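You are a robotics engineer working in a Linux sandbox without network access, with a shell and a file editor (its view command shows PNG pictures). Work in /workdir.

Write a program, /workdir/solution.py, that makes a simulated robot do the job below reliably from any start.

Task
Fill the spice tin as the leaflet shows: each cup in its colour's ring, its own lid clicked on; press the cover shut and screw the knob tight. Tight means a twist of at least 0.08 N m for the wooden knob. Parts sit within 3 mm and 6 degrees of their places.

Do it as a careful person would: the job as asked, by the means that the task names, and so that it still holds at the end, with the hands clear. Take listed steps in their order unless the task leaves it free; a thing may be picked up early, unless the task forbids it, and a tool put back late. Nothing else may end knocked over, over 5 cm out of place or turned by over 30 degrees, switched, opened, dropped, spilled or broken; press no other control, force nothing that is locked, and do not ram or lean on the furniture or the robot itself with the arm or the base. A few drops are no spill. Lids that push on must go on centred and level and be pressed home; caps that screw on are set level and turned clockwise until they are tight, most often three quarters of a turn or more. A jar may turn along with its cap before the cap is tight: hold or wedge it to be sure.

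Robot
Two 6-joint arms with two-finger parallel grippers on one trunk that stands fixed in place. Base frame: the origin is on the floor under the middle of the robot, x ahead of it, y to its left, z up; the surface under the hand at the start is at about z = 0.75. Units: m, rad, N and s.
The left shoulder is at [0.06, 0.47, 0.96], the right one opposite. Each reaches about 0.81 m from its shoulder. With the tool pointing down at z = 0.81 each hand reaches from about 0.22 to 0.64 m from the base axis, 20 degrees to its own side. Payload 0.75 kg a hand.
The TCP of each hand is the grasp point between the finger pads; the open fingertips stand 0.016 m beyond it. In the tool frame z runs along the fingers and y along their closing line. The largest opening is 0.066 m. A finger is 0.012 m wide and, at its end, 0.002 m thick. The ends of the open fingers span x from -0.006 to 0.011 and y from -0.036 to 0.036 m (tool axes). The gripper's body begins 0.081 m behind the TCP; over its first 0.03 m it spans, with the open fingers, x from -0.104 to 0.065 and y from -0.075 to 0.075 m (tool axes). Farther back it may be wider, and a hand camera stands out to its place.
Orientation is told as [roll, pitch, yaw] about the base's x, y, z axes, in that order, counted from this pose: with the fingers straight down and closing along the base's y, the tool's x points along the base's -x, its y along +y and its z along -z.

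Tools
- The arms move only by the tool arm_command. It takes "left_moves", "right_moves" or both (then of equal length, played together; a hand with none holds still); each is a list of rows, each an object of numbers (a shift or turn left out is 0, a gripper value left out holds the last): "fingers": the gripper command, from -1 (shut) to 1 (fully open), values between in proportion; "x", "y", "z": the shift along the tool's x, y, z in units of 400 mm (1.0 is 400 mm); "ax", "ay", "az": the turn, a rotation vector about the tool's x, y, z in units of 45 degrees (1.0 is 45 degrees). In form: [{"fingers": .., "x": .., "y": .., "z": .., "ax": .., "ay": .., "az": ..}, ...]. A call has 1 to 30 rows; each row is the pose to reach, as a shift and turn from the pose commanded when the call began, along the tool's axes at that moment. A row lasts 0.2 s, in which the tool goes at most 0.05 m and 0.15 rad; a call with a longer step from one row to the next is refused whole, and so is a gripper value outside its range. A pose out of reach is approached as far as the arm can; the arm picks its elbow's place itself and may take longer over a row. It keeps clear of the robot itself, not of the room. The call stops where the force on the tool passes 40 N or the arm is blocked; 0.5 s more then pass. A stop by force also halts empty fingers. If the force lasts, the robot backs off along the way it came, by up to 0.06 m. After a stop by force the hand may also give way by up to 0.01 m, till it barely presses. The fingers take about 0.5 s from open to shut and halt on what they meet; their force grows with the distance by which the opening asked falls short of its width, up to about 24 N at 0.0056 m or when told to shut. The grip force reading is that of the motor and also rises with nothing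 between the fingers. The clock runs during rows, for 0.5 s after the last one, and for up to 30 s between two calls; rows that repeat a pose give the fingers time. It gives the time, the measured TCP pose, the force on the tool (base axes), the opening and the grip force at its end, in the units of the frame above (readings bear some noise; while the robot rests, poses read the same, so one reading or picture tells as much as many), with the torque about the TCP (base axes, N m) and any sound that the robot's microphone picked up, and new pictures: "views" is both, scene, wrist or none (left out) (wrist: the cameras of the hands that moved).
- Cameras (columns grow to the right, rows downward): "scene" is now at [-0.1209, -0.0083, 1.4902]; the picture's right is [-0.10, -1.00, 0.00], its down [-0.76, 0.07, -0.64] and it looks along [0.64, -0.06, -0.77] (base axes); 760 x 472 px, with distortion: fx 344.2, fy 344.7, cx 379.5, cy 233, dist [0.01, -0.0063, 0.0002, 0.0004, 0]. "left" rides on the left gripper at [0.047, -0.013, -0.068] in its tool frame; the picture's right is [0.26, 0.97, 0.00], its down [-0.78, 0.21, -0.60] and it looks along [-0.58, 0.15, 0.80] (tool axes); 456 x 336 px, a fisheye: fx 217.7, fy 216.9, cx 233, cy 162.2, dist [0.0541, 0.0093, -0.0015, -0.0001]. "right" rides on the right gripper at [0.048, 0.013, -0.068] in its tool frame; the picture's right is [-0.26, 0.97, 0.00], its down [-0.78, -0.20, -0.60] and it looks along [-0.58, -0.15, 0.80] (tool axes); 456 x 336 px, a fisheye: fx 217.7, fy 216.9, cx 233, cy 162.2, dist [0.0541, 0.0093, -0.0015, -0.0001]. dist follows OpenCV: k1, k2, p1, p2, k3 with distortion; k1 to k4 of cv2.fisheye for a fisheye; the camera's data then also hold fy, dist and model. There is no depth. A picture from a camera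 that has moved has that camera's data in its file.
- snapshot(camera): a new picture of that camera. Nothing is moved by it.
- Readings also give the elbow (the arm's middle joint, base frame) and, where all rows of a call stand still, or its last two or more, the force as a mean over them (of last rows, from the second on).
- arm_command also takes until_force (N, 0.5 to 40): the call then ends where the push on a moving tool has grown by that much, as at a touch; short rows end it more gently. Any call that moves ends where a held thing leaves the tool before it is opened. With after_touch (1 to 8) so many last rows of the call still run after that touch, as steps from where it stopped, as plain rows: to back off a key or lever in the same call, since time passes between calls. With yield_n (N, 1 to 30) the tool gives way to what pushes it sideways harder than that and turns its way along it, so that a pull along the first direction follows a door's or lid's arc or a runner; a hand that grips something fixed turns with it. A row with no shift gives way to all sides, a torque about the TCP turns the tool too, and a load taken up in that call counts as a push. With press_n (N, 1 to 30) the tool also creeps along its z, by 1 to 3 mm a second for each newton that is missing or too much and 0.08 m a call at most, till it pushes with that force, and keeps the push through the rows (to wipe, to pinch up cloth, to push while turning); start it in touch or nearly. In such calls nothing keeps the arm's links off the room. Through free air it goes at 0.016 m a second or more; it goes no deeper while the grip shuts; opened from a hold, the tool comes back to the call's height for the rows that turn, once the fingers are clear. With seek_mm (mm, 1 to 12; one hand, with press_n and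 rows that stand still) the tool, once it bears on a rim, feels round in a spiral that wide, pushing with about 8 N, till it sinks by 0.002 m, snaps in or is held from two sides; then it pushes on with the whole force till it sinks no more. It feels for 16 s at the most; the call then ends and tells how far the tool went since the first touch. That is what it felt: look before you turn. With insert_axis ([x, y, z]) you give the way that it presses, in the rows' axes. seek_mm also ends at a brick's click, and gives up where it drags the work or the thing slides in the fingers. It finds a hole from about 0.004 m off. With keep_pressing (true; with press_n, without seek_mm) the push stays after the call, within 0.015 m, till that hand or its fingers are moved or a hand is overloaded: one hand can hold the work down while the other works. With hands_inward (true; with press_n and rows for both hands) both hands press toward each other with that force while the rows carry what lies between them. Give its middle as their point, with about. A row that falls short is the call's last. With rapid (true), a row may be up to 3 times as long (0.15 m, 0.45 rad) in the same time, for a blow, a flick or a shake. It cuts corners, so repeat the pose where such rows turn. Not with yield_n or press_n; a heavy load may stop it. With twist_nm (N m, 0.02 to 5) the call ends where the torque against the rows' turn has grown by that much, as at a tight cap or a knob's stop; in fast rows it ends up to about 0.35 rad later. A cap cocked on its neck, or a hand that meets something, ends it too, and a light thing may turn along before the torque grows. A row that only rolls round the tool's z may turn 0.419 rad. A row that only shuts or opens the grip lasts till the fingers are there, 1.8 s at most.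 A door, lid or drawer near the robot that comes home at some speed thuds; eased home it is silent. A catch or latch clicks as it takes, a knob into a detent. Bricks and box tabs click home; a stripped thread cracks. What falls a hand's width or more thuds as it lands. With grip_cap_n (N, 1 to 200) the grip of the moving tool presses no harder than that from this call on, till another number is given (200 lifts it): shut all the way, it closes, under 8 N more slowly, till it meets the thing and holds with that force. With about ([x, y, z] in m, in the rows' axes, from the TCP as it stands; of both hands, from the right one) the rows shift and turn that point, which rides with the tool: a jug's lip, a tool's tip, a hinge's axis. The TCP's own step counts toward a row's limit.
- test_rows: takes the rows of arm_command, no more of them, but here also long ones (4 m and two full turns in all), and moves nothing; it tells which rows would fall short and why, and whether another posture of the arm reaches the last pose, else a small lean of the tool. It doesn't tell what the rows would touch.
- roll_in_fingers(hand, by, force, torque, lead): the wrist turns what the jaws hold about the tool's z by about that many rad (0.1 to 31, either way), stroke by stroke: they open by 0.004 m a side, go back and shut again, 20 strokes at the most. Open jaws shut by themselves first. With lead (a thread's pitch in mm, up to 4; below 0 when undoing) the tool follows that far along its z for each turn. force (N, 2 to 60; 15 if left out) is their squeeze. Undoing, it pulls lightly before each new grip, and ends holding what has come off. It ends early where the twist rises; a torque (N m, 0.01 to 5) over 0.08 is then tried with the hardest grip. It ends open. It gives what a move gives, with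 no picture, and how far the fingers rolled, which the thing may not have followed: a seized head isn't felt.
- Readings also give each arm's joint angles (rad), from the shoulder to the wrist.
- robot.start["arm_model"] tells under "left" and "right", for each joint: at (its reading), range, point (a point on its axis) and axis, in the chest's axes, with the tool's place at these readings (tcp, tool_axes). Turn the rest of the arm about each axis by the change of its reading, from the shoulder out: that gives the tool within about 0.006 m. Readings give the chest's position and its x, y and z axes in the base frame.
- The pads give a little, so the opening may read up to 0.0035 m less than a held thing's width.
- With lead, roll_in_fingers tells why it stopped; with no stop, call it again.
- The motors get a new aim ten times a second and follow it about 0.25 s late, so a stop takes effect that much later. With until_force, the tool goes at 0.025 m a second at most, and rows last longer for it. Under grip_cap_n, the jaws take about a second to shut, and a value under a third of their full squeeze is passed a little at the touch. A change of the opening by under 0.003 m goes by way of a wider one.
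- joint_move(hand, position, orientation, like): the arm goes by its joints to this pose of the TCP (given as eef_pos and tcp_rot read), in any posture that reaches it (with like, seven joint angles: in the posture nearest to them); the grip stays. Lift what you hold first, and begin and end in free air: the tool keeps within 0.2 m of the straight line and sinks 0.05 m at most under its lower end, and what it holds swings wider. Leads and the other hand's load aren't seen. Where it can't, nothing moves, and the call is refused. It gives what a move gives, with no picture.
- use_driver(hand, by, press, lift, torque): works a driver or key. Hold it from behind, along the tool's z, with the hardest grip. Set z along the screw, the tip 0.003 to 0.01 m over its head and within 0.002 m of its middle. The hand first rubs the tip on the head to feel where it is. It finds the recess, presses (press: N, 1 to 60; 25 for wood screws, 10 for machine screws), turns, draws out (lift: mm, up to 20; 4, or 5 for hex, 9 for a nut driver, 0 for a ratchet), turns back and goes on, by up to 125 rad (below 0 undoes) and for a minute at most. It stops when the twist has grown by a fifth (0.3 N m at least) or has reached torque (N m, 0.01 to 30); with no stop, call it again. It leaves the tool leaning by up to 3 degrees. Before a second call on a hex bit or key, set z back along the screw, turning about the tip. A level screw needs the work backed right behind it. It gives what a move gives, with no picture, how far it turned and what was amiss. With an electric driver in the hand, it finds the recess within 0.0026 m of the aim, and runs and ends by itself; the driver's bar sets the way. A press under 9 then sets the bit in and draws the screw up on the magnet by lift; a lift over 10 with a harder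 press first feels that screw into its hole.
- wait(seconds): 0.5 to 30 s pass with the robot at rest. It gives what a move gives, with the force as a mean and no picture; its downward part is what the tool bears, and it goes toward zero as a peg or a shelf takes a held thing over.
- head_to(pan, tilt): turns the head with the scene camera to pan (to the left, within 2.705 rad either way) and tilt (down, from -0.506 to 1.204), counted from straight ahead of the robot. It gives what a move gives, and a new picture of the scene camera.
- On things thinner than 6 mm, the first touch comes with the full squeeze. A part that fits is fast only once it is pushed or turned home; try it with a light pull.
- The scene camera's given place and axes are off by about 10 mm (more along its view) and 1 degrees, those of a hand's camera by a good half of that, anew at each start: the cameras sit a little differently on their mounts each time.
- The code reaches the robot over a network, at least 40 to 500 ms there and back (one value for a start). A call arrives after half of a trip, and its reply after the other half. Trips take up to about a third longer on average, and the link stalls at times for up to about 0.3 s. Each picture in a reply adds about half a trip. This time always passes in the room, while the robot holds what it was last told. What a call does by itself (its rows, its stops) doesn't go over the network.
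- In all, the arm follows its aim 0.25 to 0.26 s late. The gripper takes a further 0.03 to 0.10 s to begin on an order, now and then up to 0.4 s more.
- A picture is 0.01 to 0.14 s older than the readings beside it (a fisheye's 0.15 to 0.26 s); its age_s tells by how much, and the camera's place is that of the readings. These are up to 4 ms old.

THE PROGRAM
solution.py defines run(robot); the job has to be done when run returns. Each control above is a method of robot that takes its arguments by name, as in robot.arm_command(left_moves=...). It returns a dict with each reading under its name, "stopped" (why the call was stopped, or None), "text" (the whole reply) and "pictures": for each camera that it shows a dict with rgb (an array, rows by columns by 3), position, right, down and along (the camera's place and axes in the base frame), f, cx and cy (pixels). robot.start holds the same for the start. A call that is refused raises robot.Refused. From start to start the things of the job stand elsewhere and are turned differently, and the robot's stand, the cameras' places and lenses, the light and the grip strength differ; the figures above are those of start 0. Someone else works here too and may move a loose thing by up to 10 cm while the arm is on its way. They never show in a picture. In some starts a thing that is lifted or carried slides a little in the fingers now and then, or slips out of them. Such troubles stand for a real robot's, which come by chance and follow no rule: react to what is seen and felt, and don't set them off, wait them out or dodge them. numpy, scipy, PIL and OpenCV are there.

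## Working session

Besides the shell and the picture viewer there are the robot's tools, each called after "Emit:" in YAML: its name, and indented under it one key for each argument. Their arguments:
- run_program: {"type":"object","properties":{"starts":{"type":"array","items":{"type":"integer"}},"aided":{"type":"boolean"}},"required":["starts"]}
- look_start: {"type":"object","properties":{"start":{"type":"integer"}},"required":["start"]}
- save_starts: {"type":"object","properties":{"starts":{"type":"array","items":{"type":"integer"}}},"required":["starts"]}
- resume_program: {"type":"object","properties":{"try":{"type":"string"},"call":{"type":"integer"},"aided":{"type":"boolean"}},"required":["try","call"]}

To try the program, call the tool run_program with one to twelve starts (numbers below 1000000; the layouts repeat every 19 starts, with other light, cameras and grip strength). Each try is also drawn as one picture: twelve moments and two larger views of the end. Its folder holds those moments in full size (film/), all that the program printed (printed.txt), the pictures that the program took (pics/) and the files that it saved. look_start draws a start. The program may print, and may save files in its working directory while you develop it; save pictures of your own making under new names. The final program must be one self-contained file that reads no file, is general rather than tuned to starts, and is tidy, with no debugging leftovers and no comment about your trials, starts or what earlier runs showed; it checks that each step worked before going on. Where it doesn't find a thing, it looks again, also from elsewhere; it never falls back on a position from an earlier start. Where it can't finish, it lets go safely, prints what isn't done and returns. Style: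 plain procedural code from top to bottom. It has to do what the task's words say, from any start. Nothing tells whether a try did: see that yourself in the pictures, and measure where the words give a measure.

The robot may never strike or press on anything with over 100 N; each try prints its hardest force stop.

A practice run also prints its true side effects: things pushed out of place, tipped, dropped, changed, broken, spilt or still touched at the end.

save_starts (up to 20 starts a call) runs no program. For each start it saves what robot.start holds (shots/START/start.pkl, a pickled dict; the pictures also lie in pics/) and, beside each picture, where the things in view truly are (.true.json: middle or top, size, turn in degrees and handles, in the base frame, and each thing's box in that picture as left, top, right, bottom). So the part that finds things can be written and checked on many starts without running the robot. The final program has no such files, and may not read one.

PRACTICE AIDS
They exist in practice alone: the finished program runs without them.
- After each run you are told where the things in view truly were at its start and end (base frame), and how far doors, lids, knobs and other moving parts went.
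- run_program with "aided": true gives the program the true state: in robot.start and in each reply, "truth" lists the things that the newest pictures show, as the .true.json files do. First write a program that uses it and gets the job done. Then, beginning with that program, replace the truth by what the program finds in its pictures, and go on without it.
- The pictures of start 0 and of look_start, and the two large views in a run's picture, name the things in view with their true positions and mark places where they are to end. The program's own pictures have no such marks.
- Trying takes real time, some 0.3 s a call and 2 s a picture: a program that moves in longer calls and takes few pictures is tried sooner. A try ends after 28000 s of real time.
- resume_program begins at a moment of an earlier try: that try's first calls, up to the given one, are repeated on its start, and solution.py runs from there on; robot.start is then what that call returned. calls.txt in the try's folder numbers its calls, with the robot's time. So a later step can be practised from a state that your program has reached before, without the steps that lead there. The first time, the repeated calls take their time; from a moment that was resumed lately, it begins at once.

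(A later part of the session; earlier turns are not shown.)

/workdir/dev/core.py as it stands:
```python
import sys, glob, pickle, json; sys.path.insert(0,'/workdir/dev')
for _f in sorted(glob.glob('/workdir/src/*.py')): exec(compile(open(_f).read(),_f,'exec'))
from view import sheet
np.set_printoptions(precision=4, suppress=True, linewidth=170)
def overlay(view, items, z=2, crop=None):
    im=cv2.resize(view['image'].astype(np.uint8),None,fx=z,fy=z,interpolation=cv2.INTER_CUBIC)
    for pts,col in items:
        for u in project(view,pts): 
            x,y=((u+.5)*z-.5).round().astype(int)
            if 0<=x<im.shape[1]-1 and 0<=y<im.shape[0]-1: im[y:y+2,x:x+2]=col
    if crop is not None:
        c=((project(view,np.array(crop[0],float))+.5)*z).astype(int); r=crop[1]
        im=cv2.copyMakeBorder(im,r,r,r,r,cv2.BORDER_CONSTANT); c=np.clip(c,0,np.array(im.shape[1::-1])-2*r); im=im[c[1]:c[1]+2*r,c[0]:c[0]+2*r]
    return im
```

```bash
cd /workdir && cat src/30_motion.py src/35_plan.py src/36_grips.py
```

```text
# ---------------------------------------------------------------- moving the arms

def wrist_of(hand, tool):
    return tool[..., :3, 3] - HAND_LENGTH * tool[..., :3, 2] - SHOULDER[hand]


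def band_and_sag(q):
    """Each joint's dead band, and how far the arm's weight pulls it from its motor's aim."""
    reach = (about('y', q[1]) @ UPPER_ARM)[0] + FOREARM * np.sin(q[1] + q[2]) - 0.45
    lean = (about('y', q[1] + q[2]) @ about('z', q[3]) @ about('y', q[4]))[0, 2]
    return (np.array([4.2, 11.7 + 22 * reach, 6.7, 1.9, 1.2, 5.3]) / 1000,
            np.array([0, 16 + 55 * reach + 5 * lean, 7.5, 0, 1.2 + 8 * lean, 0]) / 1000)


def row_between(start, end):
    step = change_between(np.eye(4), np.linalg.inv(start) @ end) / ([0.4] * 3 + [np.pi / 4] * 3)
    return dict(zip(('x', 'y', 'z', 'ax', 'ay', 'az'), step.tolist()))


def command(hand, rows, **options):
    reading = state['reading'] = state['robot'].arm_command(**{hand + '_moves': rows}, **options)
    state['snapped'] |= 'snap' in str(reading.get('heard'))
    part = state['holding'].get(hand)
    if part and reading[hand + '_finger_gap'] < 0.5 * GRIP[part[1]][1]:
        del state['holding'][hand]
        raise Setback('it slipped out of the fingers')
    return reading


def give(hand, q):
    """How far each motor's aim must lead its joint for the fingers to push straight down with one newton."""
    return -slopes(lambda q: forward(hand, q) @ pose(PAD), q)[2] / STIFFNESS


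def follow(hand, path, gap=None, push=0.0, **options):
    """Take the tool through these poses, pushing down at the end with so many newtons.

    Each motor's aim leads its joint by the dead band, in the way that it goes."""
    first = q = read_joints(hand)
    slack = state['slack'][hand]
    aim = q - band_and_sag(q)[1] + slack
    aims, turn_per_row = [forward(hand, aim)], 0.43 if options.get('rapid') else 0.143
    for i, tool in enumerate(path):
        goal = inverse(hand, tool) - offsets(hand)[:6]
        band, sag = band_and_sag(goal)
        lead = push * min(1, (i + 1) / min(len(path), 5)) * give(hand, goal) if push else 0
        slack = np.clip(slack + 25 * (goal - q) + lead, -0.85 * band, 0.85 * band)
        q, aim = goal, goal - sag + slack + lead
        last, step = aims[-1], change_between(aims[-1], forward(hand, aim))
        count = int(max(np.linalg.norm(step[:3]) / 0.047, np.linalg.norm(step[3:]) / turn_per_row)) + 1
        aims += [nudge(last, step * (k + 1) / count) for k in range(count)]
    aims.append(aims[-1])
    for i in range(0, len(aims) - 1, 30):
        rows = [row_between(aims[i], end) for end in aims[i + 1:i + 31]]
        if gap is not None:
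            rows[0]['fingers'] = 2 * gap / OPEN - 1
        if command(hand, rows, **options)['stopped']:
            state['slack'][hand] = np.zeros(6)
            return False
    q = read_joints(hand)
    band, sag = band_and_sag(q)
    left = aim + sag - q
    dragged = (np.abs(slack) > 0.84 * band) & ((q - first) * np.sign(slack) > 0.0008) & (len(aims) < 7)
    state['slack'][hand] = left if push else np.where(dragged, np.sign(slack) * band, np.clip(left, -band, band))
    return True


def line(start, end, step=0.02):
    change = change_between(start, end)
    count = int(max(np.linalg.norm(change[:3]) / step, np.linalg.norm(change[3:]) / 0.12)) + 1
    return [nudge(start, change * (i + 1) / count) for i in range(count)]


def glide(hand, goal, step=0.02, **options):
    return follow(hand, line(tool_pose(hand), goal, step), **options)


def settle(hand, goal, point=FINGERTIP, within=0.0005):
    """Correct until this point of the tool is where it lies in the goal pose."""
    for _ in range(4):
        miss = carried(tool_pose(hand), point) - carried(goal, point)
        if np.linalg.norm(miss * [1, 1, 0.5]) < within or not glide(hand, goal):
            break


def work_fingers(hand, gap, **options):
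    command(hand, [{'fingers': 2 * gap / OPEN - 1}, {}], **options)
    return state['reading'][hand + '_finger_gap']


def arch(hand, start, goal, held=None, bulge=0.03, draw_in=0.0):
    """A way between two poses: the wrist goes over a flat arch and turns within its range, a held thing stays level."""
    q0, q1, w0, w1 = inverse(hand, start), inverse(hand, goal), wrist_of(hand, start), wrist_of(hand, goal)
    count = int(max((np.linalg.norm(w1 - w0) + 2 * draw_in) / 0.025, np.abs(q1 - q0).max() / 0.09)) + 3
    path = []
    for t in np.arange(1, count) / count:
        t = (t + t * t * (3 - 2 * t)) / 2
        wrist = w0 + t * (w1 - w0) + bulge * np.sin(np.pi * t) * UP
        radius = min(np.hypot(*wrist[:2]) - draw_in * np.sin(np.pi * t), np.sqrt(REACH ** 2 - wrist[2] ** 2))
        wrist[:2] = radius * unit(wrist[:2])
        q = np.r_[inverse(hand, pose(SHOULDER[hand] + wrist + HAND_LENGTH * UP))[:3], (q0 + t * (q1 - q0))[3:]]
        axes = forward(hand, q)[:3, :3]
        if held is not None:
            axes = levelled(pose(axes=axes) @ held)[:3, :3] @ held[:3, :3].T
        path.append(pose(SHOULDER[hand] + wrist + HAND_LENGTH * axes[:, 2], axes))
    return path + [goal]


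def park_pose(hand):
    return pose(SHOULDER[hand] + [0.26, 0, 0.04], FINGERS_DOWN)


# ---------------------------------------------------------------- planning

def hand_points(gap):
    """Points on the fingers and on the gripper's body, in the tool frame."""
    fingers = finger_slices(gap, 24)
    fingers = np.concatenate([fingers, (fingers + np.roll(fingers, 1, 2)) / 2], 2).reshape(-1, 3)
    return np.vstack([fingers] + [grid(*reach, step=0.0125) + middle for middle, reach in HAND_BODY])


def clearance(points, things):
    """The least distance from these points to the tin, the leaflet, the platform and these things."""
    local, on_mat = (carried(np.linalg.inv(frame), points) for frame in (tin_pose(), mat_pose()))
    gaps = [np.maximum(np.abs(np.hypot(*local[:, :2].T) - 0.1) - 0.0016, local[:, 2] - RIM_Z).min(),
            leaflet_distance(on_mat).min() - 0.003, 2 * (on_mat[:, 2] - ground(on_mat)).min(),
            np.maximum(points[:, 0] - PLATFORM_EDGE, points[:, 2] - PLATFORM_TOP).min() - 0.002]
    low = points[local[:, 2] < 0.1]
    for (_, kind), frame in things.items() if len(low) else ():
        x, y, z = ((low - frame[:3, 3]) @ frame[:3, :3]).T
        gaps.append(np.max([np.hypot(x, y) - SIZE[kind][0], z - SIZE[kind][1], -z], axis=0).min())
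        if kind == 'cover':
            gaps.append(np.maximum(np.hypot(x, y) - 0.013, z - 0.032).min())
    return min(gaps)


def strain(hand, tool, reach=REACH):
    """0 for an easy posture, growing toward the arm's limits, and infinite beyond them."""
    stretch = np.linalg.norm(wrist_of(hand, tool))
    if not 0.2 < stretch < reach:
        return np.inf
    q = inverse(hand, tool)
    if abs(q[3]) > 1.35 or not 0.3 < q[4] < 2.05 or abs(q[5]) > 2.85:
        return np.inf
    return max(0, stretch - 0.57) * 12 + max(0, 0.7 - q[4]) + max(0, abs(q[5]) - 2.2) * 0.3 + abs(q[5]) * 0.02


def viewpoint(hand, target, yaw, distance):
    """A free pose from which the hand's camera sees the target between the fingers, looking about toward yaw."""
    mount, best = mount_pose(hand)[:3, 3], (np.inf, None)
    for turned in (0, -0.25, 0.25, -0.5, 0.5, -0.8, 0.8):
        for lean in (0, 0.15, 0.3, 0.45):
            for farther in (0, 0.04, 0.08):
                axes = tool_axes(yaw + turned, lean)
                tool = pose(target - axes @ (mount + (distance + farther) * unit([0, 0, 0.035] - mount)), axes)
                cost = abs(turned) + 0.8 * lean + 5 * farther + strain(hand, tool)
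                if cost < best[0] and tool[2, 3] > tin_pose()[2, 3] + 0.1 and \
                        clearance(carried(tool, hand_points(OPEN)), known_things()) > 0.025:
                    best = (cost, tool)
    return best[1]


def bearing_from(hand, place):
    return np.arctan2(*(place - SHOULDER[hand])[1::-1])


def travel(hand, goal, **options):
    """Go to a pose over the first arch that is free."""
    part, start, best = state['holding'].get(hand), tool_pose(hand), (-np.inf, None)
    points, things, level = hand_points(OPEN)[::3], known_things(part), None
    if part:
        points = np.vstack([points, body_points(part[1], state['held'])])
        level = state['held'] if max(tilt_of(tool @ state['held']) for tool in (start, goal)) < 0.5 else None
    for bulge, draw_in in ((0.02, 0), (0.05, 0.05), (0.06, 0.12), (0.08, 0.2)):
        path = arch(hand, start, goal, level, bulge, draw_in)
        room = [clearance(carried(tool, points), things) for tool in path]
        best = max(best, (min(room), path), key=lambda option: option[0])
        if min(room) > min(0.02, room[0] - 0.002, room[-1] - 0.002):
            break
    state['room'] = best[0]
    if not follow(hand, best[1], **options):
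        raise Setback(f"the {hand} arm {state['reading']['stopped']}")


def park(hand):
    if np.linalg.norm(change_between(tool_pose(hand), park_pose(hand))) > 0.1:
        travel(hand, park_pose(hand))


def other_hand(hand):
    return HANDS[1 - HANDS.index(hand)]


def seat_in_tin(part):
    colour, kind = part
    x, y = ring_centre(colour)[:2] if kind in ('cup', 'lid') else SMALL_HOLE.get(kind, (0, 0))
    return pose([x, y, SEAT_Z[kind]], about('z', -np.pi / 2 if kind == 'spoon' else 0))


def seat_of(part):
    """Where the part belongs now; a lid goes on its cup as that stands."""
    seat = seat_in_tin(part)
    if part[1] == 'lid':
        seat[:2, 3] = state['placed'][part[0], 'cup'][:2, 3]
    return tin_pose() @ seat


def grip_pose(kind, yaw, lean):
    """The tool's pose in the frame of the part that it holds."""
    axes = tool_axes(yaw, lean)
    return pose(GRIP[kind][0] * UP - axes @ PAD, axes)


def body_points(kind, frame):
    if kind == 'cover':
        return corners_of(frame, SIZE[kind][0], 0, SIZE[kind][1])
    profile = np.array(PROFILE[kind] + [(3.5, 57)] * (kind == 'spoon')) / 1000
    return carried(frame, np.vstack([radius * spokes(24) + z * UP for radius, z in profile]))


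def resting(kind, place, axes):
    """The part turned like this, with its middle over this place and its lowest point on it."""
    frame = pose(place - axes @ (SIZE[kind][1] / 2 * UP), axes)
    return raised(frame, place[2] - body_points(kind, frame)[:, 2].min())


def carry_height(kind, frame):
    """How far a part at this pose must rise to pass over the tin."""
    return max(0.02, tin_pose()[2, 3] + RIM_Z + 0.012 - body_points(kind, frame)[:, 2].min())


def things_round(part, frame):
    """What a hand must mind that holds the part at this pose."""
    return {other: at for other, at in known_things(part).items()
            if np.linalg.norm((at - frame)[:2, 3]) < 0.15 + SIZE[other[1]][0]
            and not (other in state['placed'] and other == (part[0], 'cup'))}


def posture_cost(hand, kind, frame, tool, rise):
    """How awkward this pose of the tool is, at the part and when lifted, and how badly its camera sees the part's foot."""
    lean, camera = np.arccos(min(1, -tool[2, 2])), carried(tool, state['mount'][hand][:3, 3])
    cost = max(strain(hand, tool), strain(hand, raised(tool, rise))) + 0.75 * lean + 2 * max(0, tool[2, 0])
    if cost < np.inf and np.linalg.norm((frame - tin_pose())[:2, 3]) < TIN_INNER:
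        foot = frame[:3, 3] + ENTRY[kind] * UP + SIZE[kind][0] * unit((camera - frame[:3, 3]) * [1, 1, 0])
        cost += 0.5 * behind_tin_wall(foot[None], camera, tin_pose())[0] if kind != 'cover' else 0
        if kind == 'knob':
            turning = [strain(hand, turned_about(frame, tool, -angle)) for angle in (1.2, 2.4, 3.6)]
            cost += 2 * lean + max(turning[:2]) + min(turning[2], 1)
    return cost


def turned_about(frame, tool, angle):
    """The tool's pose turned about the upright line through the frame's origin."""
    return pose(frame[:3, 3]) @ pose(axes=about('z', angle)) @ pose(-frame[:3, 3]) @ tool


def cramp_cost(points, things):
    return np.interp(clearance(points, things), [-0.002, 0.002, 0.006, 0.015], [8, 1, 0.2, 0], np.inf)


def hold_cost(hand, part, frame, tool, spare):
    points = carried(tool, hand_points(min(OPEN, GRIP[part[1]][1] + spare)))
    return posture_cost(hand, part[1], frame, tool, carry_height(part[1], frame)) + cramp_cost(points, things_round(part, frame))


def holds(part, frame, spare):
    """For each hand and lean toward the part's axis, the cheapest way to hold the part at this pose: cost and yaw."""
    kind, things, result = part[1], things_round(part, frame), {}
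    points, rise = hand_points(min(OPEN, GRIP[kind][1] + spare)), carry_height(kind, frame)
    yaws = np.radians(np.arange(-180, 180, 180 if kind == 'spoon' else 7.5))
    spins = np.array([pose(axes=about('z', yaw)) for yaw in yaws])
    for lean in np.arange(-31, 32) / 10:
        tools = frame @ spins @ grip_pose(kind, 0, lean)
        fit = (tools[:, 2, 2] < -0.52) & (tools[:, 2, 0] < 0.72) & (np.abs(tools[:, 2, 1]) < 0.35)
        for hand in HANDS:
            within = np.flatnonzero(fit & (np.linalg.norm(wrist_of(hand, tools), axis=1) < REACH))
            for cost, i in sorted((posture_cost(hand, kind, frame, tools[i], rise), i) for i in within):
                if cost >= result.get((hand, lean), (np.inf,))[0]:
                    break
                cost += cramp_cost(carried(tools[i], points), things)
                if cost < result.get((hand, lean), (np.inf,))[0]:
                    result[hand, lean] = (cost, yaws[i])
    return result


def free_places(part, count):
    """Places on the mat with room for the part, those first that both hands reach best."""
    radius = max(SIZE[part[1]][0], SIZE[part[1]][1] / 2)
    local = grid(0.14, 0.38, 0, step=0.01) + [-0.01, 0, MAT_Z]
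    places = carried(mat_pose(), local)
    room = np.min([np.hypot(*(places - tin_pose()[:3, 3])[:, :2].T) - TIN_OUTER - 0.005, leaflet_distance(local),
                   places[:, 0] - PLATFORM_EDGE - 0.02]
                  + [np.hypot(*(places - at[:3, 3])[:, :2].T) - SIZE[other[1]][0]
                     for other, at in known_things(part).items()], axis=0) - radius
    far = np.max([np.linalg.norm(places - SHOULDER[hand], axis=1) for hand in HANDS], axis=0) - np.minimum(room, 0.04)
    chosen = []
    for i in np.argsort(far):
        if room[i] > 0.015 and len(chosen) < count and all(np.linalg.norm(places[i] - other) > 0.055 for other in chosen):
            chosen.append(places[i])
    return chosen


def stopovers(part, start):
    """Poses in which the part can be left for the other hand or for another grip."""
    attitudes = [about('z', yaw) for yaw in np.radians(np.arange(0, 180, 30 if part == SPOON else 180))]
    if tilt_of(start) > 0.6:
        attitudes += [about('z', yaw) @ about('y', np.pi / 2) for yaw in np.radians(np.arange(0, 360, 60))]
    if tilt_of(start) > 2.4:
        attitudes.append(about('y', np.pi))
    return [resting(part[1], place, axes) for place in free_places(part, 8) for axes in attitudes]


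def cheapest_leg(taking, leaving):
    return min(((taking[key][0] + leaving[key][0], key) for key in taking if key in leaving), default=(np.inf, None))


def plan_leg(part):
    """The first leg of the part's cheapest route to its seat, straight or by way of stopovers."""
    start, seat = where(part), seat_of(part)
    taking, goals, leaving, to_go = holds(part, start, 0.014), [seat], [holds(part, seat, 0.006)], [0]
    if cheapest_leg(taking, leaving[0])[0] > 3.5:
        goals += stopovers(part, start)
        leaving += [holds(part, goal, 0.014) for goal in goals[1:]]
        legs = np.array([[cheapest_leg(one, other)[0] for other in leaving] for one in leaving])
        to_go = np.r_[0, np.full(len(goals) - 1, np.inf)]
        for _ in range(3):
            to_go = np.minimum(to_go, 1.5 + (legs + to_go).min(1))
    cost, best = min((cheapest_leg(taking, one)[0] + to_go[i], i) for i, one in enumerate(leaving))
    if cost == np.inf:
        return None
    key = cheapest_leg(taking, leaving[best])[1]
    return dict(cost=cost, hand=key[0], lean=key[1], take_cost=taking[key][0], take_yaw=taking[key][1],
                leave_yaw=leaving[best][key][1], stopover=goals[best] if best else None)
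```

```bash
cd /workdir && cat src/40_survey.py src/50_handle.py src/55_search.py
```

```text
# ---------------------------------------------------------------- looking round

def picture_from(camera):
    reply = state['robot'].snapshot(camera=camera)
    state['snapped'] |= 'snap' in str(reply.get('heard'))
    return reply['pictures'][camera]


def look(hand):
    q = read_joints(hand)
    view = make_view(picture_from(hand), camera_pose(hand, q), hand, q, state['reading'][hand + '_finger_gap'])
    return dict(view, white=state['white'].get(hand))


def look_at(hand, target, yaw, distance):
    tool = viewpoint(hand, target, yaw, distance)
    if tool is None:
        return None
    park(other_hand(hand))
    travel(hand, tool, gap=OPEN)
    return look(hand)


def scene_view():
    view = make_view(picture_from('scene'), mat_pose() @ state['scene'])
    return dict(view, white=mat_colour(view))


def find_tin():
    """Find the tin in the scene camera's picture, turning the head if need be, and tie that camera to it."""
    for turn_head in (None, (0.0, 0.9), (0.3, 0.8), (-0.3, 0.8)):
        if turn_head:
            state['reading'] = state['robot'].head_to(pan=turn_head[0], tilt=turn_head[1])
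        picture = picture_from('scene')
        view = make_view(picture, given_frame(picture))
        tin = search_rings(view, pose([0.45, 0, PLATE_HEIGHT]), 0.35, np.radians(np.arange(-12, 13, 4)))
        seen, _, share, _ = fit_outline(view, rings_outline, tin, np.diag([0.01, 0.01, 0.012, 0.018, 0.018, 0.04]) ** 2,
                                        lambda points, eye: behind_tin_wall(points, eye, tin), reaches=(2, 1.5, 1.5, 1))
        if share > 0.6:
            state['calib'][24:] = *tin[:3, 3], np.arctan2(seen[1, 0], seen[0, 0])
            state['scene'] = np.linalg.inv(seen) @ view['frame']
            return view
    raise Setback('the tin is not to be seen')


def calibrate(hand):
    """Look at the tin from three sides, and at the fingers; gives the pictures."""
    views = []
    for turned, distance in ((0, 0.26), (0.9, 0.24), (-0.9, 0.24), (0.4, 0.3), (-0.4, 0.3)):
        middle = tin_pose()[:3, 3]
        view = look_at(hand, middle, bearing_from(hand, middle) + turned, distance) if len(views) < 3 else None
        if view and (calibrate_on_fingers(view, not views) or views):
            reach = 0.05 if len(views) < 2 else 0.02
            if calibrate_on_tin(view, start=search_rings(view, tin_pose(), reach, state['calib'][27] + np.arange(-3, 4) * 0.04)):
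                views.append(view)
    if len(views) < 2:
        raise Setback(f'the {hand} camera does not make out the tin and its own fingers')
    state['white'][hand] = np.median([mat_colour(view) for view in views], axis=0)
    return views


def look_over_table(hand):
    """Pictures of this hand's side of the table, and of the places that the tin and the platform hide."""
    side, views = 1 if hand == 'left' else -1, []
    for x, y, yaw in ((0.14, 0.03, -1.2), (0.1, 0.33, 0), (-0.1, 0.36, 0.3), (-0.1, 0.15, -0.6)):
        view = look_at(hand, carried(mat_pose(), np.array([x, side * y, MAT_Z])), side * yaw, 0.28)
        if view:
            calibrate_on_tin(view)
            views.append(view)
    return views


def begin(robot):
    joint_and_mount = [0.01, 0.01, 0.01, 0.035, 0.035, 0.04, 0.004, 0.004, 0.006, 0.01, 0.01, 0.01]
    state.update(robot=robot, reading=robot.start, calib=np.r_[np.zeros(24), 0.45, 0, PLATE_HEIGHT, 0],
                 spread=np.diag(2 * joint_and_mount + [0.012, 0.012, 0.0015, 0.02]) ** 2, mat=np.eye(4),
                 slack={hand: np.zeros(6) for hand in HANDS}, loose={}, placed={}, holding={}, white={}, snapped=False)
    state['mount'] = {hand: np.linalg.inv(tool_pose(hand)) @ given_frame(robot.start['pictures'][hand]) for hand in HANDS}


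def survey():
    """Calibrate both arms on the tin, and map the parts on the table."""
    for hand in HANDS:
        follow(hand, arch(hand, tool_pose(hand), park_pose(hand)), gap=OPEN)
    scene, views = find_tin(), []
    for hand in HANDS[::-1]:
        views += calibrate(hand) + look_over_table(hand)
    for view in views:
        view.update(frame=camera_pose(view['hand'], view['q']), white=state['white'][view['hand']])
    scene['frame'] = mat_pose() @ state['scene']
    scene['white'] = mat_colour(scene)
    state['loose'] = spot_things([scene] + views, PARTS, {})
    for part in {PESTLE, SPOON} & set(state['loose']):
        state['loose'][part[1], 'sleeve'] = state['loose'][part]


# ---------------------------------------------------------------- taking and leaving things

def spread_of(place, angles, axes=np.eye(3), lever=np.zeros(3)):
    """A covariance of poses from standard deviations along and about these axes; lever leads from the pivot to the pose."""
    effect = np.block([[axes, np.cross(axes.T, lever).T], [0 * axes, axes]])
    return effect @ np.diag(np.r_[place, angles] ** 2) @ effect.T


def colour_share(view, part, frame, hidden):
    """How much of the part's colour the picture has just inside its outline."""
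    rows = visible_outline(view, shape_of(part), frame, hidden)
    if len(rows) < 6:
        return 0.0
    pixels, normals = drawn(view, rows, frame)
    return sample(likeness(view, part), pixels - 2.5 * normals).mean()


def hiding(part):
    """The test for points of this part that the tin, its ring plate or another thing hides."""
    hidden = hidden_by({other: at for other, at in known_things(part).items() if other != (part[0], 'cup')})
    return lambda points, eye: hidden(points, eye) | blocked(points, eye, tin_pose(), TIN_INNER, -0.003, -0.002)


def locate(view, part, expected, reach):
    """The part's pose as the picture shows it within reach of the expected one, or None."""
    shape, hidden, like = shape_of(part), hiding(part), likeness(view, part)
    tilts = [np.zeros(3)] + list(0.2 * spokes(6)) * (part[1] in ('cup', 'lid'))
    prior = spread_of([0.01, 0.01, 0.003], [0.1, 0.1, 0.1]) if len(tilts) > 1 else spread_of([0.01, 0.01, 0.002], [0.03, 0.03, 0.02])
    if part[0] == 'brass':
        prior = spread_of([0.01, 0.01, 0.0007], [0.01, 0.01, 0.02])
    centre = search_outline(view, shape, [expected], grid(reach, reach, 0, step=0.002), hidden, 1.5, like)
    fits = []
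    for tilt in tilts:
        start = search_outline(view, shape, [nudge(centre, np.r_[0, 0, 0, tilt])], grid(0.009, 0.009, 0, step=0.0015),
                               hidden, 1.2, like)
        fits.append(fit_outline(view, shape, centre, prior, hidden, start))
    seen, _, share, count = max(fits, key=lambda fit: fit[2])
    state['fit'] = (share, count, seen, colour_share(view, part, seen, hidden))
    return seen if share > 0.5 and count > 12 and colour_share(view, part, seen, hidden) > 0.08 else None


def see_in_hand(view, part, held, settled):
    """The held part's pose as the picture shows it, or None. It counts as slid only if that fits far better."""
    tool = view['frame'] @ np.linalg.inv(mount_pose(view['hand']))
    shape, expected, hidden = shape_of(part, in_hand=True), tool @ held, hiding(part)
    in_hand = tool[:3, :3], expected[:3, 3] - carried(tool, PAD)
    if settled:
        stayed, _, kept, _ = fit_outline(view, shape, expected, spread_of([0.0001] * 3, [0.002] * 3), hidden, reaches=(1.5,))
    else:
        prior = spread_of([0.001, 0.0005, 0.0007], [0.015, 0.01, 0.02], *in_hand)
        start = search_outline(view, shape, [expected], grid(0.002, 0.001, 0.001, step=0.0005) @ tool[:3, :3].T, hidden, 1.0)
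        stayed, _, kept, _ = fit_outline(view, shape, expected, prior, hidden, start)
    prior = spread_of([0.003, 0.001, 0.003], [0.03, 0.02 if part[0] == 'brass' else 0.1, 0.03], *in_hand)
    for reach, pivots in ((0.006, [0]), (0.014, np.linspace(-0.45, 0.45, 7))):
        frames = [tool @ pose(PAD, about('y', pivot)) @ pose(-PAD) @ held for pivot in pivots]
        start = search_outline(view, shape, frames, grid(reach, 0.001, reach, step=0.001) @ tool[:3, :3].T, hidden, 1.0)
        seen, _, share, count = fit_outline(view, shape, start if len(frames) > 1 else expected, prior, hidden, start)
        state['fit'] = (share, count, seen, kept, stayed)
        if kept > max(0.35, share - 0.2):
            return expected if settled else stayed
        if share > 0.5 and count > 12:
            return seen
    return None


def see_held(hand, settled=True):
    """Update how the part lies in the hand; gives its pose, tied to the tin where that is in view."""
    part, view = state['holding'][hand], look(hand)
    seen = see_in_hand(view, part, state['held'], settled)
    if seen is None:
        raise Setback('it is not to be made out in the fingers')
    in_camera = np.linalg.inv(view['frame']) @ seen
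    if part != COVER:
        tie_view(view, {part: seen})
    state['held'] = mount_pose(hand) @ in_camera
    return view['frame'] @ in_camera


def approach(part):
    """Bring a hand over the part and see exactly where that is, planning anew till the grip suits. Gives the plan."""
    for _ in range(4):
        leg = plan_leg(part)
        if leg is None:
            raise Setback('no hand can reach it')
        hand, grip, expected = leg['hand'], grip_pose(part[1], leg['take_yaw'], leg['lean']), where(part)
        park(other_hand(hand))
        travel(hand, raised(expected @ grip, 0.05), gap=OPEN)
        view = look(hand)
        seen = locate(view, part, expected, 0.02)
        del state['loose'][part]
        if seen is None:
            state['loose'].update(spot_things([view], [part], known_things(), expected[:3, 3]))
            if part not in state['loose']:
                break
        else:
            state['loose'][part] = seen
            if np.linalg.norm((seen - expected)[:3, 3]) < 0.018 and \
                    hold_cost(hand, part, seen, seen @ grip, 0.014) < leg['take_cost'] + 0.8:
                return leg
    state['loose'].pop(part, None)
    raise Setback('it is not where it was')


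def grasp(hand, part, grip):
    """Go down from over the part, shut the fingers on it and check that they hold it."""
    frame, width = where(part), GRIP[part[1]][1]
    glide(hand, raised(frame @ grip, 0.025), gap=min(OPEN, width + 0.014))
    glide(hand, frame @ grip, 0.01)
    settle(hand, frame @ grip, within=0.001)
    held = np.linalg.inv(tool_pose(hand)) @ frame
    arrived = np.linalg.norm(carried(held, GRIP[part[1]][0] * UP) - PAD) < 0.004
    state['held'] = pose(held[:3, 3] * [1, 0, 1], swing(held[:3, 2], unit(held[:3, 2] * [1, 0, 1])) @ held[:3, :3])
    if not arrived or not -0.005 < work_fingers(hand, 0) - width < 0.0025 or state['reading'][hand + '_finger_gap'] < 0.001:
        state['loose'].pop(part, None)
        work_fingers(hand, min(OPEN, width + 0.014))
        glide(hand, raised(tool_pose(hand), 0.06))
        raise Setback('the fingers did not get hold of it')
    state['holding'][hand] = part


def take(part, leg):
    hand, frame = leg['hand'], where(part)
    grasp(hand, part, grip_pose(part[1], leg['take_yaw'], leg['lean']))
    del state['loose'][part]
    glide(hand, raised(tool_pose(hand), carry_height(part[1], frame)))
    see_held(hand, settled=False)


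def let_go(hand, spare):
    """Ease off, open the fingers by so much and lift the hand clear. Gives the pose at which the part was left."""
    glide(hand, tool_pose(hand))
    part, frame = state['holding'].pop(hand), tool_pose(hand) @ state['held']
    work_fingers(hand, min(OPEN, GRIP[part[1]][1] + spare))
    glide(hand, raised(tool_pose(hand), 0.05))
    return frame


def bring(hand, goal, yaw, lean):
    """Carry the held part over the goal, with about this grip."""
    kind = state['holding'][hand][1]
    frame = aligned(goal @ grip_pose(kind, yaw, lean) @ state['held'], goal)
    travel(hand, raised(frame, carry_height(kind, goal)) @ np.linalg.inv(state['held']))


def sight(hand, goal_of):
    """Look at the held part; gives the tool's pose that puts it at its goal."""
    seen = see_held(hand)
    return aligned(seen, goal_of(state['holding'][hand])) @ np.linalg.inv(seen) @ tool_pose(hand)


def miss_of(hand, target):
    """How far the held part's foot is from where it would be with the tool at the target."""
    return ((tool_pose(hand) - target) @ state['held'])[:3, 3]


def set_down(hand, goal, target):
    """Lower the held part from over the goal till it stands there, which it does with the tool at the target, and leave it."""
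    part = state['holding'][hand]
    glide(hand, raised(target, 0.008))
    for _ in range(3):
        if miss_of(hand, target)[2] > 0.0008:
            glide(hand, raised(target, -0.0005), 0.003, push=0.7)
    left_at = let_go(hand, 0.014)
    state['loose'][part] = aligned(left_at, pose([*left_at[:2, 3], goal[2, 3]], goal[:3, :3]))


# ---------------------------------------------------------------- searching for a part

def find(part):
    raise Setback('it is not to be found')
```

```bash
cd /workdir && cat src/60_job.py; cat dev/logger.py dev/full.py dev/lg.py dev/os.py
```

```text
# ---------------------------------------------------------------- the steps of the job

def feel_round(hand, target, radius):
    """Spiral in on the target with a light push, so that a part that bears on an edge can drop past it."""
    angles = np.arange(1, 17) * np.pi / 4
    radii = radius * np.minimum(1, 2 - 2 * angles / angles[-1])
    follow(hand, [nudge(target, [r * np.cos(a), r * np.sin(a), 0, 0, 0, 0]) for a, r in zip(angles, radii)], push=1.5)


def hover(hand):
    """Centre the held part just over its seat; gives the tool's pose with the part seated."""
    part = state['holding'][hand]
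    height, target = ENTRY[part[1]] + 0.004, sight(hand, seat_of)
    if cramp_cost(carried(target, hand_points(min(OPEN, GRIP[part[1]][1] + 0.006))), things_round(part, seat_of(part))) > 6 \
            or strain(hand, target, REACH + 0.005) == np.inf:
        raise Setback('it lies badly in the fingers')
    for _ in range(3):
        glide(hand, raised(target, height + 0.002), 0.015)
        target = sight(hand, seat_of)
        if np.linalg.norm(change_between(raised(target, height), tool_pose(hand)) * [1, 1, 0.4, 0.1, 0.1, 0]) < 0.003:
            break
    settle(hand, raised(target, height), state['held'][:3, 3], 0.0007)
    return target


def height_over_seat(hand, target):
    """How high the held part is over its seat: by sight, unless its hole hides it."""
    part = state['holding'][hand]
    return miss_of(hand, target if part in (PESTLE, SPOON) else sight(hand, seat_of))[2]


def lower_into_seat(hand):
    """Lower the held part past the edge that it goes in or over, and on to its seat."""
    kind = state['holding'][hand][1]
    for attempt in range(5):
        target = hover(hand)
        past_edge = raised(target, ENTRY[kind] - 0.0045)
        glide(hand, past_edge, 0.003, push=1)
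        state['entry'] = miss_of(hand, target)
        if miss_of(hand, target)[2] > ENTRY[kind] - 0.003 and not state['snapped']:
            feel_round(hand, past_edge, 0.0015 + 0.0004 * attempt)
        if miss_of(hand, target)[2] < ENTRY[kind] - 0.003 and not state['snapped']:
            glide(hand, raised(target, -0.001), 0.004, push=5 if kind in ('lid', 'cover') else 2)
        if state['snapped'] or max(miss_of(hand, target)[2], height_over_seat(hand, target)) < 0.42 * ENTRY[kind]:
            return
        glide(hand, raised(target, ENTRY[kind] + 0.014), 0.01)
    raise Setback('it does not go into its place')


def see_seated(hand, part):
    """Check that the part sits in its place, and note exactly where."""
    view = look(hand)
    tie_view(view, {part: seat_of(part)})
    seat, shape, hidden = seat_of(part), shape_of(part), hiding(part)
    start = search_outline(view, shape, [seat], grid(0.003, 0.003, 0, step=0.001), hidden, 1.0, likeness(view, part))
    seen, _, share, count = fit_outline(view, shape, seat, spread_of([0.002, 0.002, 0.0004], [0.01, 0.01, 0.05]), hidden, start)
    state['fit'] = (share, count, seen, 0)
    if share > 0.5:
        state['placed'][part] = np.linalg.inv(tin_pose()) @ pose([*seen[:2, 3], seat[2, 3]], seat[:3, :3])
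    return share > 0.5


def press_home(hand, part):
    """Press on the lid or cover with the fingertips."""
    axes, top = tool_pose(hand)[:3, :3], carried(seat_of(part), SIZE[part[1]][1] * UP)
    touch = pose(top - axes @ FINGERTIP, axes)
    glide(hand, raised(touch, 0.015), gap=0.044 if part == COVER else 0.024)
    glide(hand, touch, 0.004)
    for push in (8, 14, 22):
        if not state['snapped']:
            glide(hand, touch, push=push)
    glide(hand, raised(touch, 0.05), 0.015)
    work_fingers(hand, OPEN)


def seat_part(hand, part):
    state['snapped'] = False
    lower_into_seat(hand)
    left_at = let_go(hand, 0.006)
    if part[1] in ('lid', 'cover') and not state['snapped']:
        press_home(hand, part)
    for turned in (None, 0.7, -0.7):
        if turned:
            look_at(hand, left_at[:3, 3], bearing_from(hand, left_at[:3, 3]) + turned, 0.17)
        if see_seated(hand, part):
            return
    raise Setback('it does not sit in its place')


def screwing_pose(hand, roll, height):
    """The tool upright on the stud's axis, rolled from straight ahead, the fingers well down the knob at this height."""
    seat = seat_of(KNOB)[:3, 3]
    return pose(seat + (height + 0.01 + PAD[2]) * UP, tool_axes(bearing_from(hand, seat) + roll))


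def screwing_cost(hand):
    return max(strain(hand, screwing_pose(hand, 0, height)) for height in (0, 0.025))


def start_thread(hand):
    """Set the held knob on the stud and turn it clockwise, till a light pull tells that the thread has taken."""
    first = tool_pose(hand)
    for _ in range(4):
        target = hover(hand)
        on_stud, path = raised(target, ENTRY['knob']), []
        glide(hand, raised(on_stud, -0.001), 0.003, push=1)
        for angle in np.arange(0.12, 4.6, 0.12):
            path.append(turned_about(on_stud @ state['held'], on_stud, -angle))
            if strain(hand, path[-1]) == np.inf:
                break
        follow(hand, path[:-1], push=3)
        tin_may_have_slid(0.001)
        turned = tool_pose(hand)
        glide(hand, raised(turned, 0.006), 0.003)
        state['pull'] = (tool_pose(hand) - turned)[2, 3]
        if (seat_of(KNOB) - see_held(hand))[2, 3] > -ENTRY['knob'] - 0.0018:
            return let_go(hand, 0.012)
        glide(hand, raised(turned, 0.02))
        travel(hand, first)
    raise Setback('its thread does not take')


def knob_height(hand, about_height):
    """Look at the knob on its stud: how far it has still to go down."""
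    view, expected = look(hand), raised(seat_of(KNOB), about_height)
    tin_may_have_slid(0.0015)
    tie_view(view, {KNOB: expected})
    seen = locate(view, KNOB, raised(seat_of(KNOB), about_height), 0.002)
    if seen is None or np.linalg.norm((seen - seat_of(KNOB))[:2, 3]) > 0.005:
        raise Setback('it is not on its stud')
    return np.clip((seen - seat_of(KNOB))[2, 3], 0, ENTRY['knob'])


def is_tight(hand):
    """Roll on in small steps; does the twist rise to that of a tight knob?"""
    start = tool_pose(hand)
    for angle in np.arange(0.06, 0.5, 0.06):
        if read_joints(hand)[5] > 2.95:
            break
        follow(hand, [start @ pose(axes=about('z', angle))], push=4)
        if state['reading'][hand + '_wrist_torque'][2] > TIGHT:
            return True
    return False


def tighten():
    """Turn the knob down its stud stroke by stroke, till it is tight."""
    hand, height = min(HANDS, key=screwing_cost), ENTRY['knob'] - 0.0005
    park(other_hand(hand))
    travel(hand, screwing_pose(hand, 2.7, 0.03), gap=0.044)
    for _ in range(12):
        seen_height = knob_height(hand, height)
        glide(hand, screwing_pose(hand, 2.62, height), 0.01)
        glide(hand, screwing_pose(hand, 2.55, height))
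        if abs(work_fingers(hand, 0) - GRIP['knob'][1]) > 0.005:
            raise Setback('the fingers did not get hold of it')
        stopped = not follow(hand, [screwing_pose(hand, roll, height) for roll in np.arange(2.45, -2.4, -0.13)], push=3, twist_nm=0.13)
        height = max(0, height - (read_joints(hand)[5] + 2.55) * THREAD_PITCH / (2 * np.pi))
        tight = (stopped or state['reading'][hand + '_wrist_torque'][2] > 0.17) and seen_height < 0.003 and is_tight(hand)
        glide(hand, tool_pose(hand))
        work_fingers(hand, 0.044)
        if tight:
            glide(hand, raised(tool_pose(hand), 0.03))
            knob_height(hand, 0)
            state['placed'][KNOB] = seat_in_tin(KNOB)
            return
        back = read_joints(hand)[5]
        follow(hand, [screwing_pose(hand, roll, height) for roll in np.linspace(-back, 2.7, 15)[1:]], rapid=True)
    raise Setback('it does not get tight')


def grip_on_top(part):
    cost, (hand, lean), yaw = min((cost, key, yaw) for key, (cost, yaw) in holds(part, where(part), 0.014).items())
    return hand, grip_pose(part[1], yaw, lean)


def slide_tin(shift):
    """Slide the shut tin along the mat by the cover's boss or by the knob."""
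    part = KNOB if KNOB in state['placed'] else COVER
    hand, grip = grip_on_top(part)
    park(other_hand(hand))
    travel(hand, raised(where(part) @ grip, 0.05), gap=OPEN)
    tie_view(look(hand))
    grasp(hand, part, grip)
    start = tool_pose(hand)
    glide(hand, nudge(start, np.r_[shift, 0, 0, 0]), 0.005)
    move_tin(nudge(tin_pose(), np.r_[(tool_pose(hand) - start)[:2, 3], 0, 0, 0, 0]))
    let_go(hand, 0.014)
    tin_may_have_slid(0.003)
    tie_view(look(hand))


def shift_for_knob():
    """The least shift of the tin with which one hand can take the knob and one can turn it on the stud."""
    home, best = tin_pose(), (np.inf, np.zeros(3))
    for shift in [np.zeros(3)] + [reach * way for reach in (0.02, 0.04, 0.06) for way in spokes(12) if way[0] < 0]:
        cost = 1.5 * shift.any() + 25 * np.linalg.norm(shift)
        if cost < best[0] and home[0, 3] + shift[0] > PLATFORM_EDGE + TIN_OUTER + 0.02:
            move_tin(nudge(home, np.r_[shift, 0, 0, 0]))
            cost += min(map(screwing_cost, HANDS)) + min(holds(KNOB, where(KNOB), 0.014).values(), default=[np.inf])[0]
            best = min(best, (cost, shift), key=lambda option: option[0])
    move_tin(home)
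    return best[1]


def put_aside(hand):
    """Stand what the hand still holds on the mat."""
    part = state['holding'][hand]
    glide(hand, raised(tool_pose(hand), carry_height(part[1], tool_pose(hand) @ state['held'])))
    frame, options = tool_pose(hand) @ state['held'], []
    for place in free_places(part, 40):
        for yaw in np.radians(np.arange(0, 360, 20)):
            goal = resting(part[1], place, about('z', yaw) @ (levelled(frame) if tilt_of(frame) < 0.8 else frame)[:3, :3])
            options.append((hold_cost(hand, part, goal, goal @ np.linalg.inv(state['held']), 0.014)
                            + np.linalg.norm(place - frame[:3, 3]), goal))
    goal = min(options, key=lambda option: option[0])[1]
    travel(hand, raised(goal, carry_height(part[1], goal)) @ np.linalg.inv(state['held']))
    set_down(hand, goal, goal @ np.linalg.inv(state['held']))


def advance(part):
    """Take the part one leg on its way."""
    if part not in state['loose']:
        find(part)
    if part == KNOB and (shift := shift_for_knob()).any():
        slide_tin(shift)
    leg = approach(part)
    hand, goal = leg['hand'], seat_of(part) if leg['stopover'] is None else leg['stopover']
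    take(part, leg)
    bring(hand, goal, leg['leave_yaw'], leg['lean'])
    if leg['stopover'] is not None:
        set_down(hand, goal, sight(hand, lambda part: goal))
    elif part == KNOB:
        start_thread(hand)
        tighten()
    else:
        seat_part(hand, part)


def put_in_place(part):
    for _ in range(10):
        try:
            for hand in list(state['holding']):
                put_aside(hand)
            advance(part)
        except Setback as setback:
            print(f"{' '.join(part)}: {setback}")
        if part in state['placed']:
            return
    raise Setback(f"the {' '.join(part)} could not be put in its place")


def run(robot):
    begin(robot)
    try:
        survey()
        for part in PARTS:
            put_in_place(part)
        if np.linalg.norm(state['mat'][:2, 3]) > 0.012:
            slide_tin((mat_pose() - tin_pose())[:3, 3])
        print('The tin is filled, shut and screwed tight.')
    except Setback as setback:
        print(f"Not finished: {setback}. Still to do: {', '.join(' '.join(part) for part in PARTS if part not in state['placed'])}.")
    for hand in HANDS:
        park(hand)


# ---- development only
import pickle, copy, zlib
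np.set_printoptions(precision=4, suppress=True, linewidth=170)
LOG = []
def say(*a): print('[%d %.0f]' % (len(LOG) - 1, state['reading']['clock']), *a, file=open('say.txt', 'a'))
def mm(x): return (np.asarray(x) * 1000).round(1)
def snap(): return copy.deepcopy({k: v for k, v in state.items() if k not in ('robot', 'reading')})
class Logged:
    def __init__(self, robot): self.r = robot; self.start = robot.start; self.Refused = robot.Refused; LOG.append(('start', {}, robot.start, None))
    def __getattr__(self, name):
        def call(**kw):
            before = snap()
            reply = getattr(self.r, name)(**kw)
            LOG.append((name, kw, reply, before))
            extra = [l for l in reply['text'].split('\n') if l and not l.startswith(('clock', 'left_', 'right_', 'chest', 'head pan', 'left joints', 'right joints', 'truth'))]
            if name != 'snapshot' and (extra or reply.get('stopped')): say('   !', name, reply.get('stopped'), ' | '.join(extra)[:400])
            return reply
        return call
def dump(): pickle.dump(LOG + [('end', {}, {}, snap())], open('log.pkl', 'wb'))
def truth(name):
    words = name.split()
    for e in LOG[::-1]:
        for t in e[2].get('truth', []) or []:
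            if t['name'].split()[0] == words[0] and t['name'].split()[-1] == words[-1]: return t

def traced(name, after=None, before=None):
    f = globals()[name]
    def g(*a, **k):
        if before: before(*a, **k)
        r = f(*a, **k)
        if after: after(r, *a, **k)
        return r
    globals()[name] = g
def nm(part): return '-'.join(part)
traced('calibrate_on_tin', lambda r, v, *a, **k: say('    tin', v['hand'], r, '%.2f' % state['fit'][0], state['fit'][1], mm(state['fit'][2]), 'at', mm(tin_pose()[:3, 3])))
traced('travel', lambda r, h, goal, *a, **k: say('   travel', h, goal[:3, 3].round(3), 'room', mm(state['room']), 'err', mm(change_between(goal, tool_pose(h)))))
def shot(view, part, frame, in_hand=False):
    rows = shape_of(part, in_hand)(carried(np.linalg.inv(frame), view['frame'][:3, 3]))
    im = cv2.resize((255 * (view['image'] / 255) ** 0.8).astype(np.uint8), None, fx=2, fy=2, interpolation=cv2.INTER_CUBIC)
    for u in project(view, carried(frame, rows[:, :3])):
        x, y = ((u + .5) * 2 - .5).round().astype(int)
        if 0 <= x < im.shape[1] - 1 and 0 <= y < im.shape[0] - 1: im[y:y + 2, x:x + 2] = (255, 0, 255)
    im = im[::-1, ::-1].copy(); cv2.putText(im, '%d %s' % (len(LOG) - 1, ' '.join(part)), (10, 30), 0, 1, (255, 255, 0), 2)
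    cv2.imwrite('o%04d.jpg' % (len(LOG) - 1), im[:, :, ::-1])
def rel(part, seen):
    if seen is None: return ('unseen',)
    r = np.linalg.inv(seat_of(part) if part[1] != 'lid' or (part[0], 'cup') in state['placed'] else tin_pose()) @ seen
    return 'seat', mm(r[:3, 3]), 'tilt', mm(r[:2, 2])
def _loc(r, view, part, expected, *a, **k):
    share, count, seen, col = state['fit']; shot(view, part, seen); t = truth(' '.join(part))
    say('  locate', nm(part), r is not None, '%.2f' % share, count, 'col %.2f' % col, 'moved', mm(seen[:3, 3] - expected[:3, 3]), 'tilt', mm(seen[:2, 2]),
        *(('vs truth', mm(carried(seen, SIZE[part[1]][1] / 2 * UP) - t['centre']), t.get('tilt')) if t else ()))
traced('locate', _loc)
def _inh(r, view, part, held, settled):
    share, count, seen, stayed, near = state['fit']; shot(view, part, seen if r is None else r, True)
    tool = view['frame'] @ np.linalg.inv(mount_pose(view['hand']))
    say('   in hand', nm(part), 'NONE' if r is None else 'KEPT' if r is not seen else 'NEW', '%.2f/%.2f' % (share, stayed), count, 'slid', mm(change_between(held, np.linalg.inv(tool) @ seen)), *(() if settled else ('near', mm(change_between(held, np.linalg.inv(tool) @ near)))), 'gap', mm(view['gap']))
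traced('see_in_hand', _inh)
traced('see_held', lambda r, hand, **k: say('   held', *rel(state['holding'][hand], r)))
def rd(hand):
    r = state['reading']; return 'tool', mm(tool_pose(hand)[:3, 3]), 'F', r.get(hand + '_mean force', r[hand + '_contact_force']), 'T', r[hand + '_wrist_torque'], 'gap', mm(r[hand + '_finger_gap'])
traced('plan_leg', lambda r, part: say(' PLAN', nm(part), r and {k: (round(float(v), 2) if isinstance(v, float) else v[:3, 3].round(3) if k == 'stopover' and v is not None else v) for k, v in r.items()}))
traced('advance', before=lambda part: say('ADVANCE', nm(part)))
traced('grasp', lambda r, hand, part, grip: say('  grasped', nm(part), *rd(hand)))
traced('hover', lambda r, hand: say('  hover', nm(state['holding'][hand]), mm(miss_of(hand, r))))
traced('feel_round', lambda r, hand, target, radius: say('  FEEL', nm(state['holding'][hand]), 'entry', mm(state['entry']), 'then', mm(miss_of(hand, target) + (ENTRY[state['holding'][hand][1]] - 0.0045) * UP), state['snapped'], *rd(hand)))
traced('lower_into_seat', lambda r, hand: say('  lowered', nm(state['holding'][hand]), 'entry', mm(state['entry']), 'snapped', state['snapped'], *rd(hand)))
traced('press_home', lambda r, hand, part: say('  PRESSED', nm(part), state['snapped']))
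traced('set_down', lambda r, hand, *a: say('  set down', *rd(hand)))
def _seated(r, hand, part):
    share, count, seen, _ = state['fit']; shot(LASTVIEW[0], part, seen); say(' SEATED' if r else ' NOT SEATED', nm(part), '%.2f' % share, count, *rel(part, seen), 'snapped', state['snapped'])
traced('see_seated', _seated)
LASTVIEW = [None]
traced('look', lambda r, hand: LASTVIEW.__setitem__(0, r))
traced('start_thread', lambda r, hand: say('  thread taken, pull', mm(state['pull'])))
traced('knob_height', lambda r, hand, h: say('  knob height', mm(r), 'counted', mm(h), *rd(hand)))
traced('is_tight', lambda r, hand: say('  TIGHT?', r, *rd(hand)))
traced('slide_tin', lambda r, shift: say(' SLID TIN', mm(shift), mm(state['mat'][:3, 3])))
def _spot(r, views, parts, *a, **k):
    say(' MAP', ' | '.join('%s %.2f %s' % (nm(p), state['scores'][p].max(), mm(r[p][:2, 3] - tin_pose()[:2, 3]).round() if p in r else None) for p in parts)); state.pop('scores', None)
traced('spot_things', _spot)
_print = print
def print(*a, **k):
    _print(*a, **k)
    if 'file' not in k: say('PRINT', *a)
def resume(robot, run, call):
    L = pickle.load(open('/workdir/runs/%s/log.pkl' % run, 'rb'))
    state.update(L[call + 1][3]); state['reading'] = [e[2] for e in L[:call + 1] if 'left_eef_pos' in e[2]][-1]
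    state['robot'] = Logged(robot); LOG[:] = L[:call + 1]
job = run
def run(robot):
    try:
        job(Logged(robot))
    except Exception:
        import traceback; say('CRASH', traceback.format_exc()); raise
    finally:
        dump()
exec(open('/workdir/dev/core.py').read())
def load(run): return pickle.load(open(glob.glob('/workdir/runs/%s*/log.pkl'%run.replace('_','_start'))[0],'rb'))
def at(L,n):
    """restore the state before call n (a snapshot) and give its view"""
    import copy
    state.update(copy.deepcopy(L[n][3])); state['reading']=[e[2] for e in L[:n] if 'left_eef_pos' in e[2]][-1]
    h=L[n][1]['camera']
    if h=='scene': p=L[n][2]['pictures'][h]; return make_view(p,given_frame(p))
    q=read_joints(h); v=make_view(L[n][2]['pictures'][h],camera_pose(h,q),h,q,state['reading'][h+'_finger_gap']); v['white']=state['white'].get(h); return v
def gam(v,g=.6): return dict(v,image=255*(v['image']/255)**g)
def mm(x): return (np.asarray(x)*1000).round(1)
import sys,glob,cv2; sys.path.insert(0,'/workdir/dev')
from view import sheet
d=glob.glob('/workdir/runs/%s*'%sys.argv[1].replace('_','_start'))[0]
ims=[cv2.imread('%s/o%04d.jpg'%(d,int(n)))[:,:,::-1] for n in sys.argv[2:]]
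sheet(ims,2 if len(ims)<5 else 3,0.75 if len(ims)<5 else 0.55)
```

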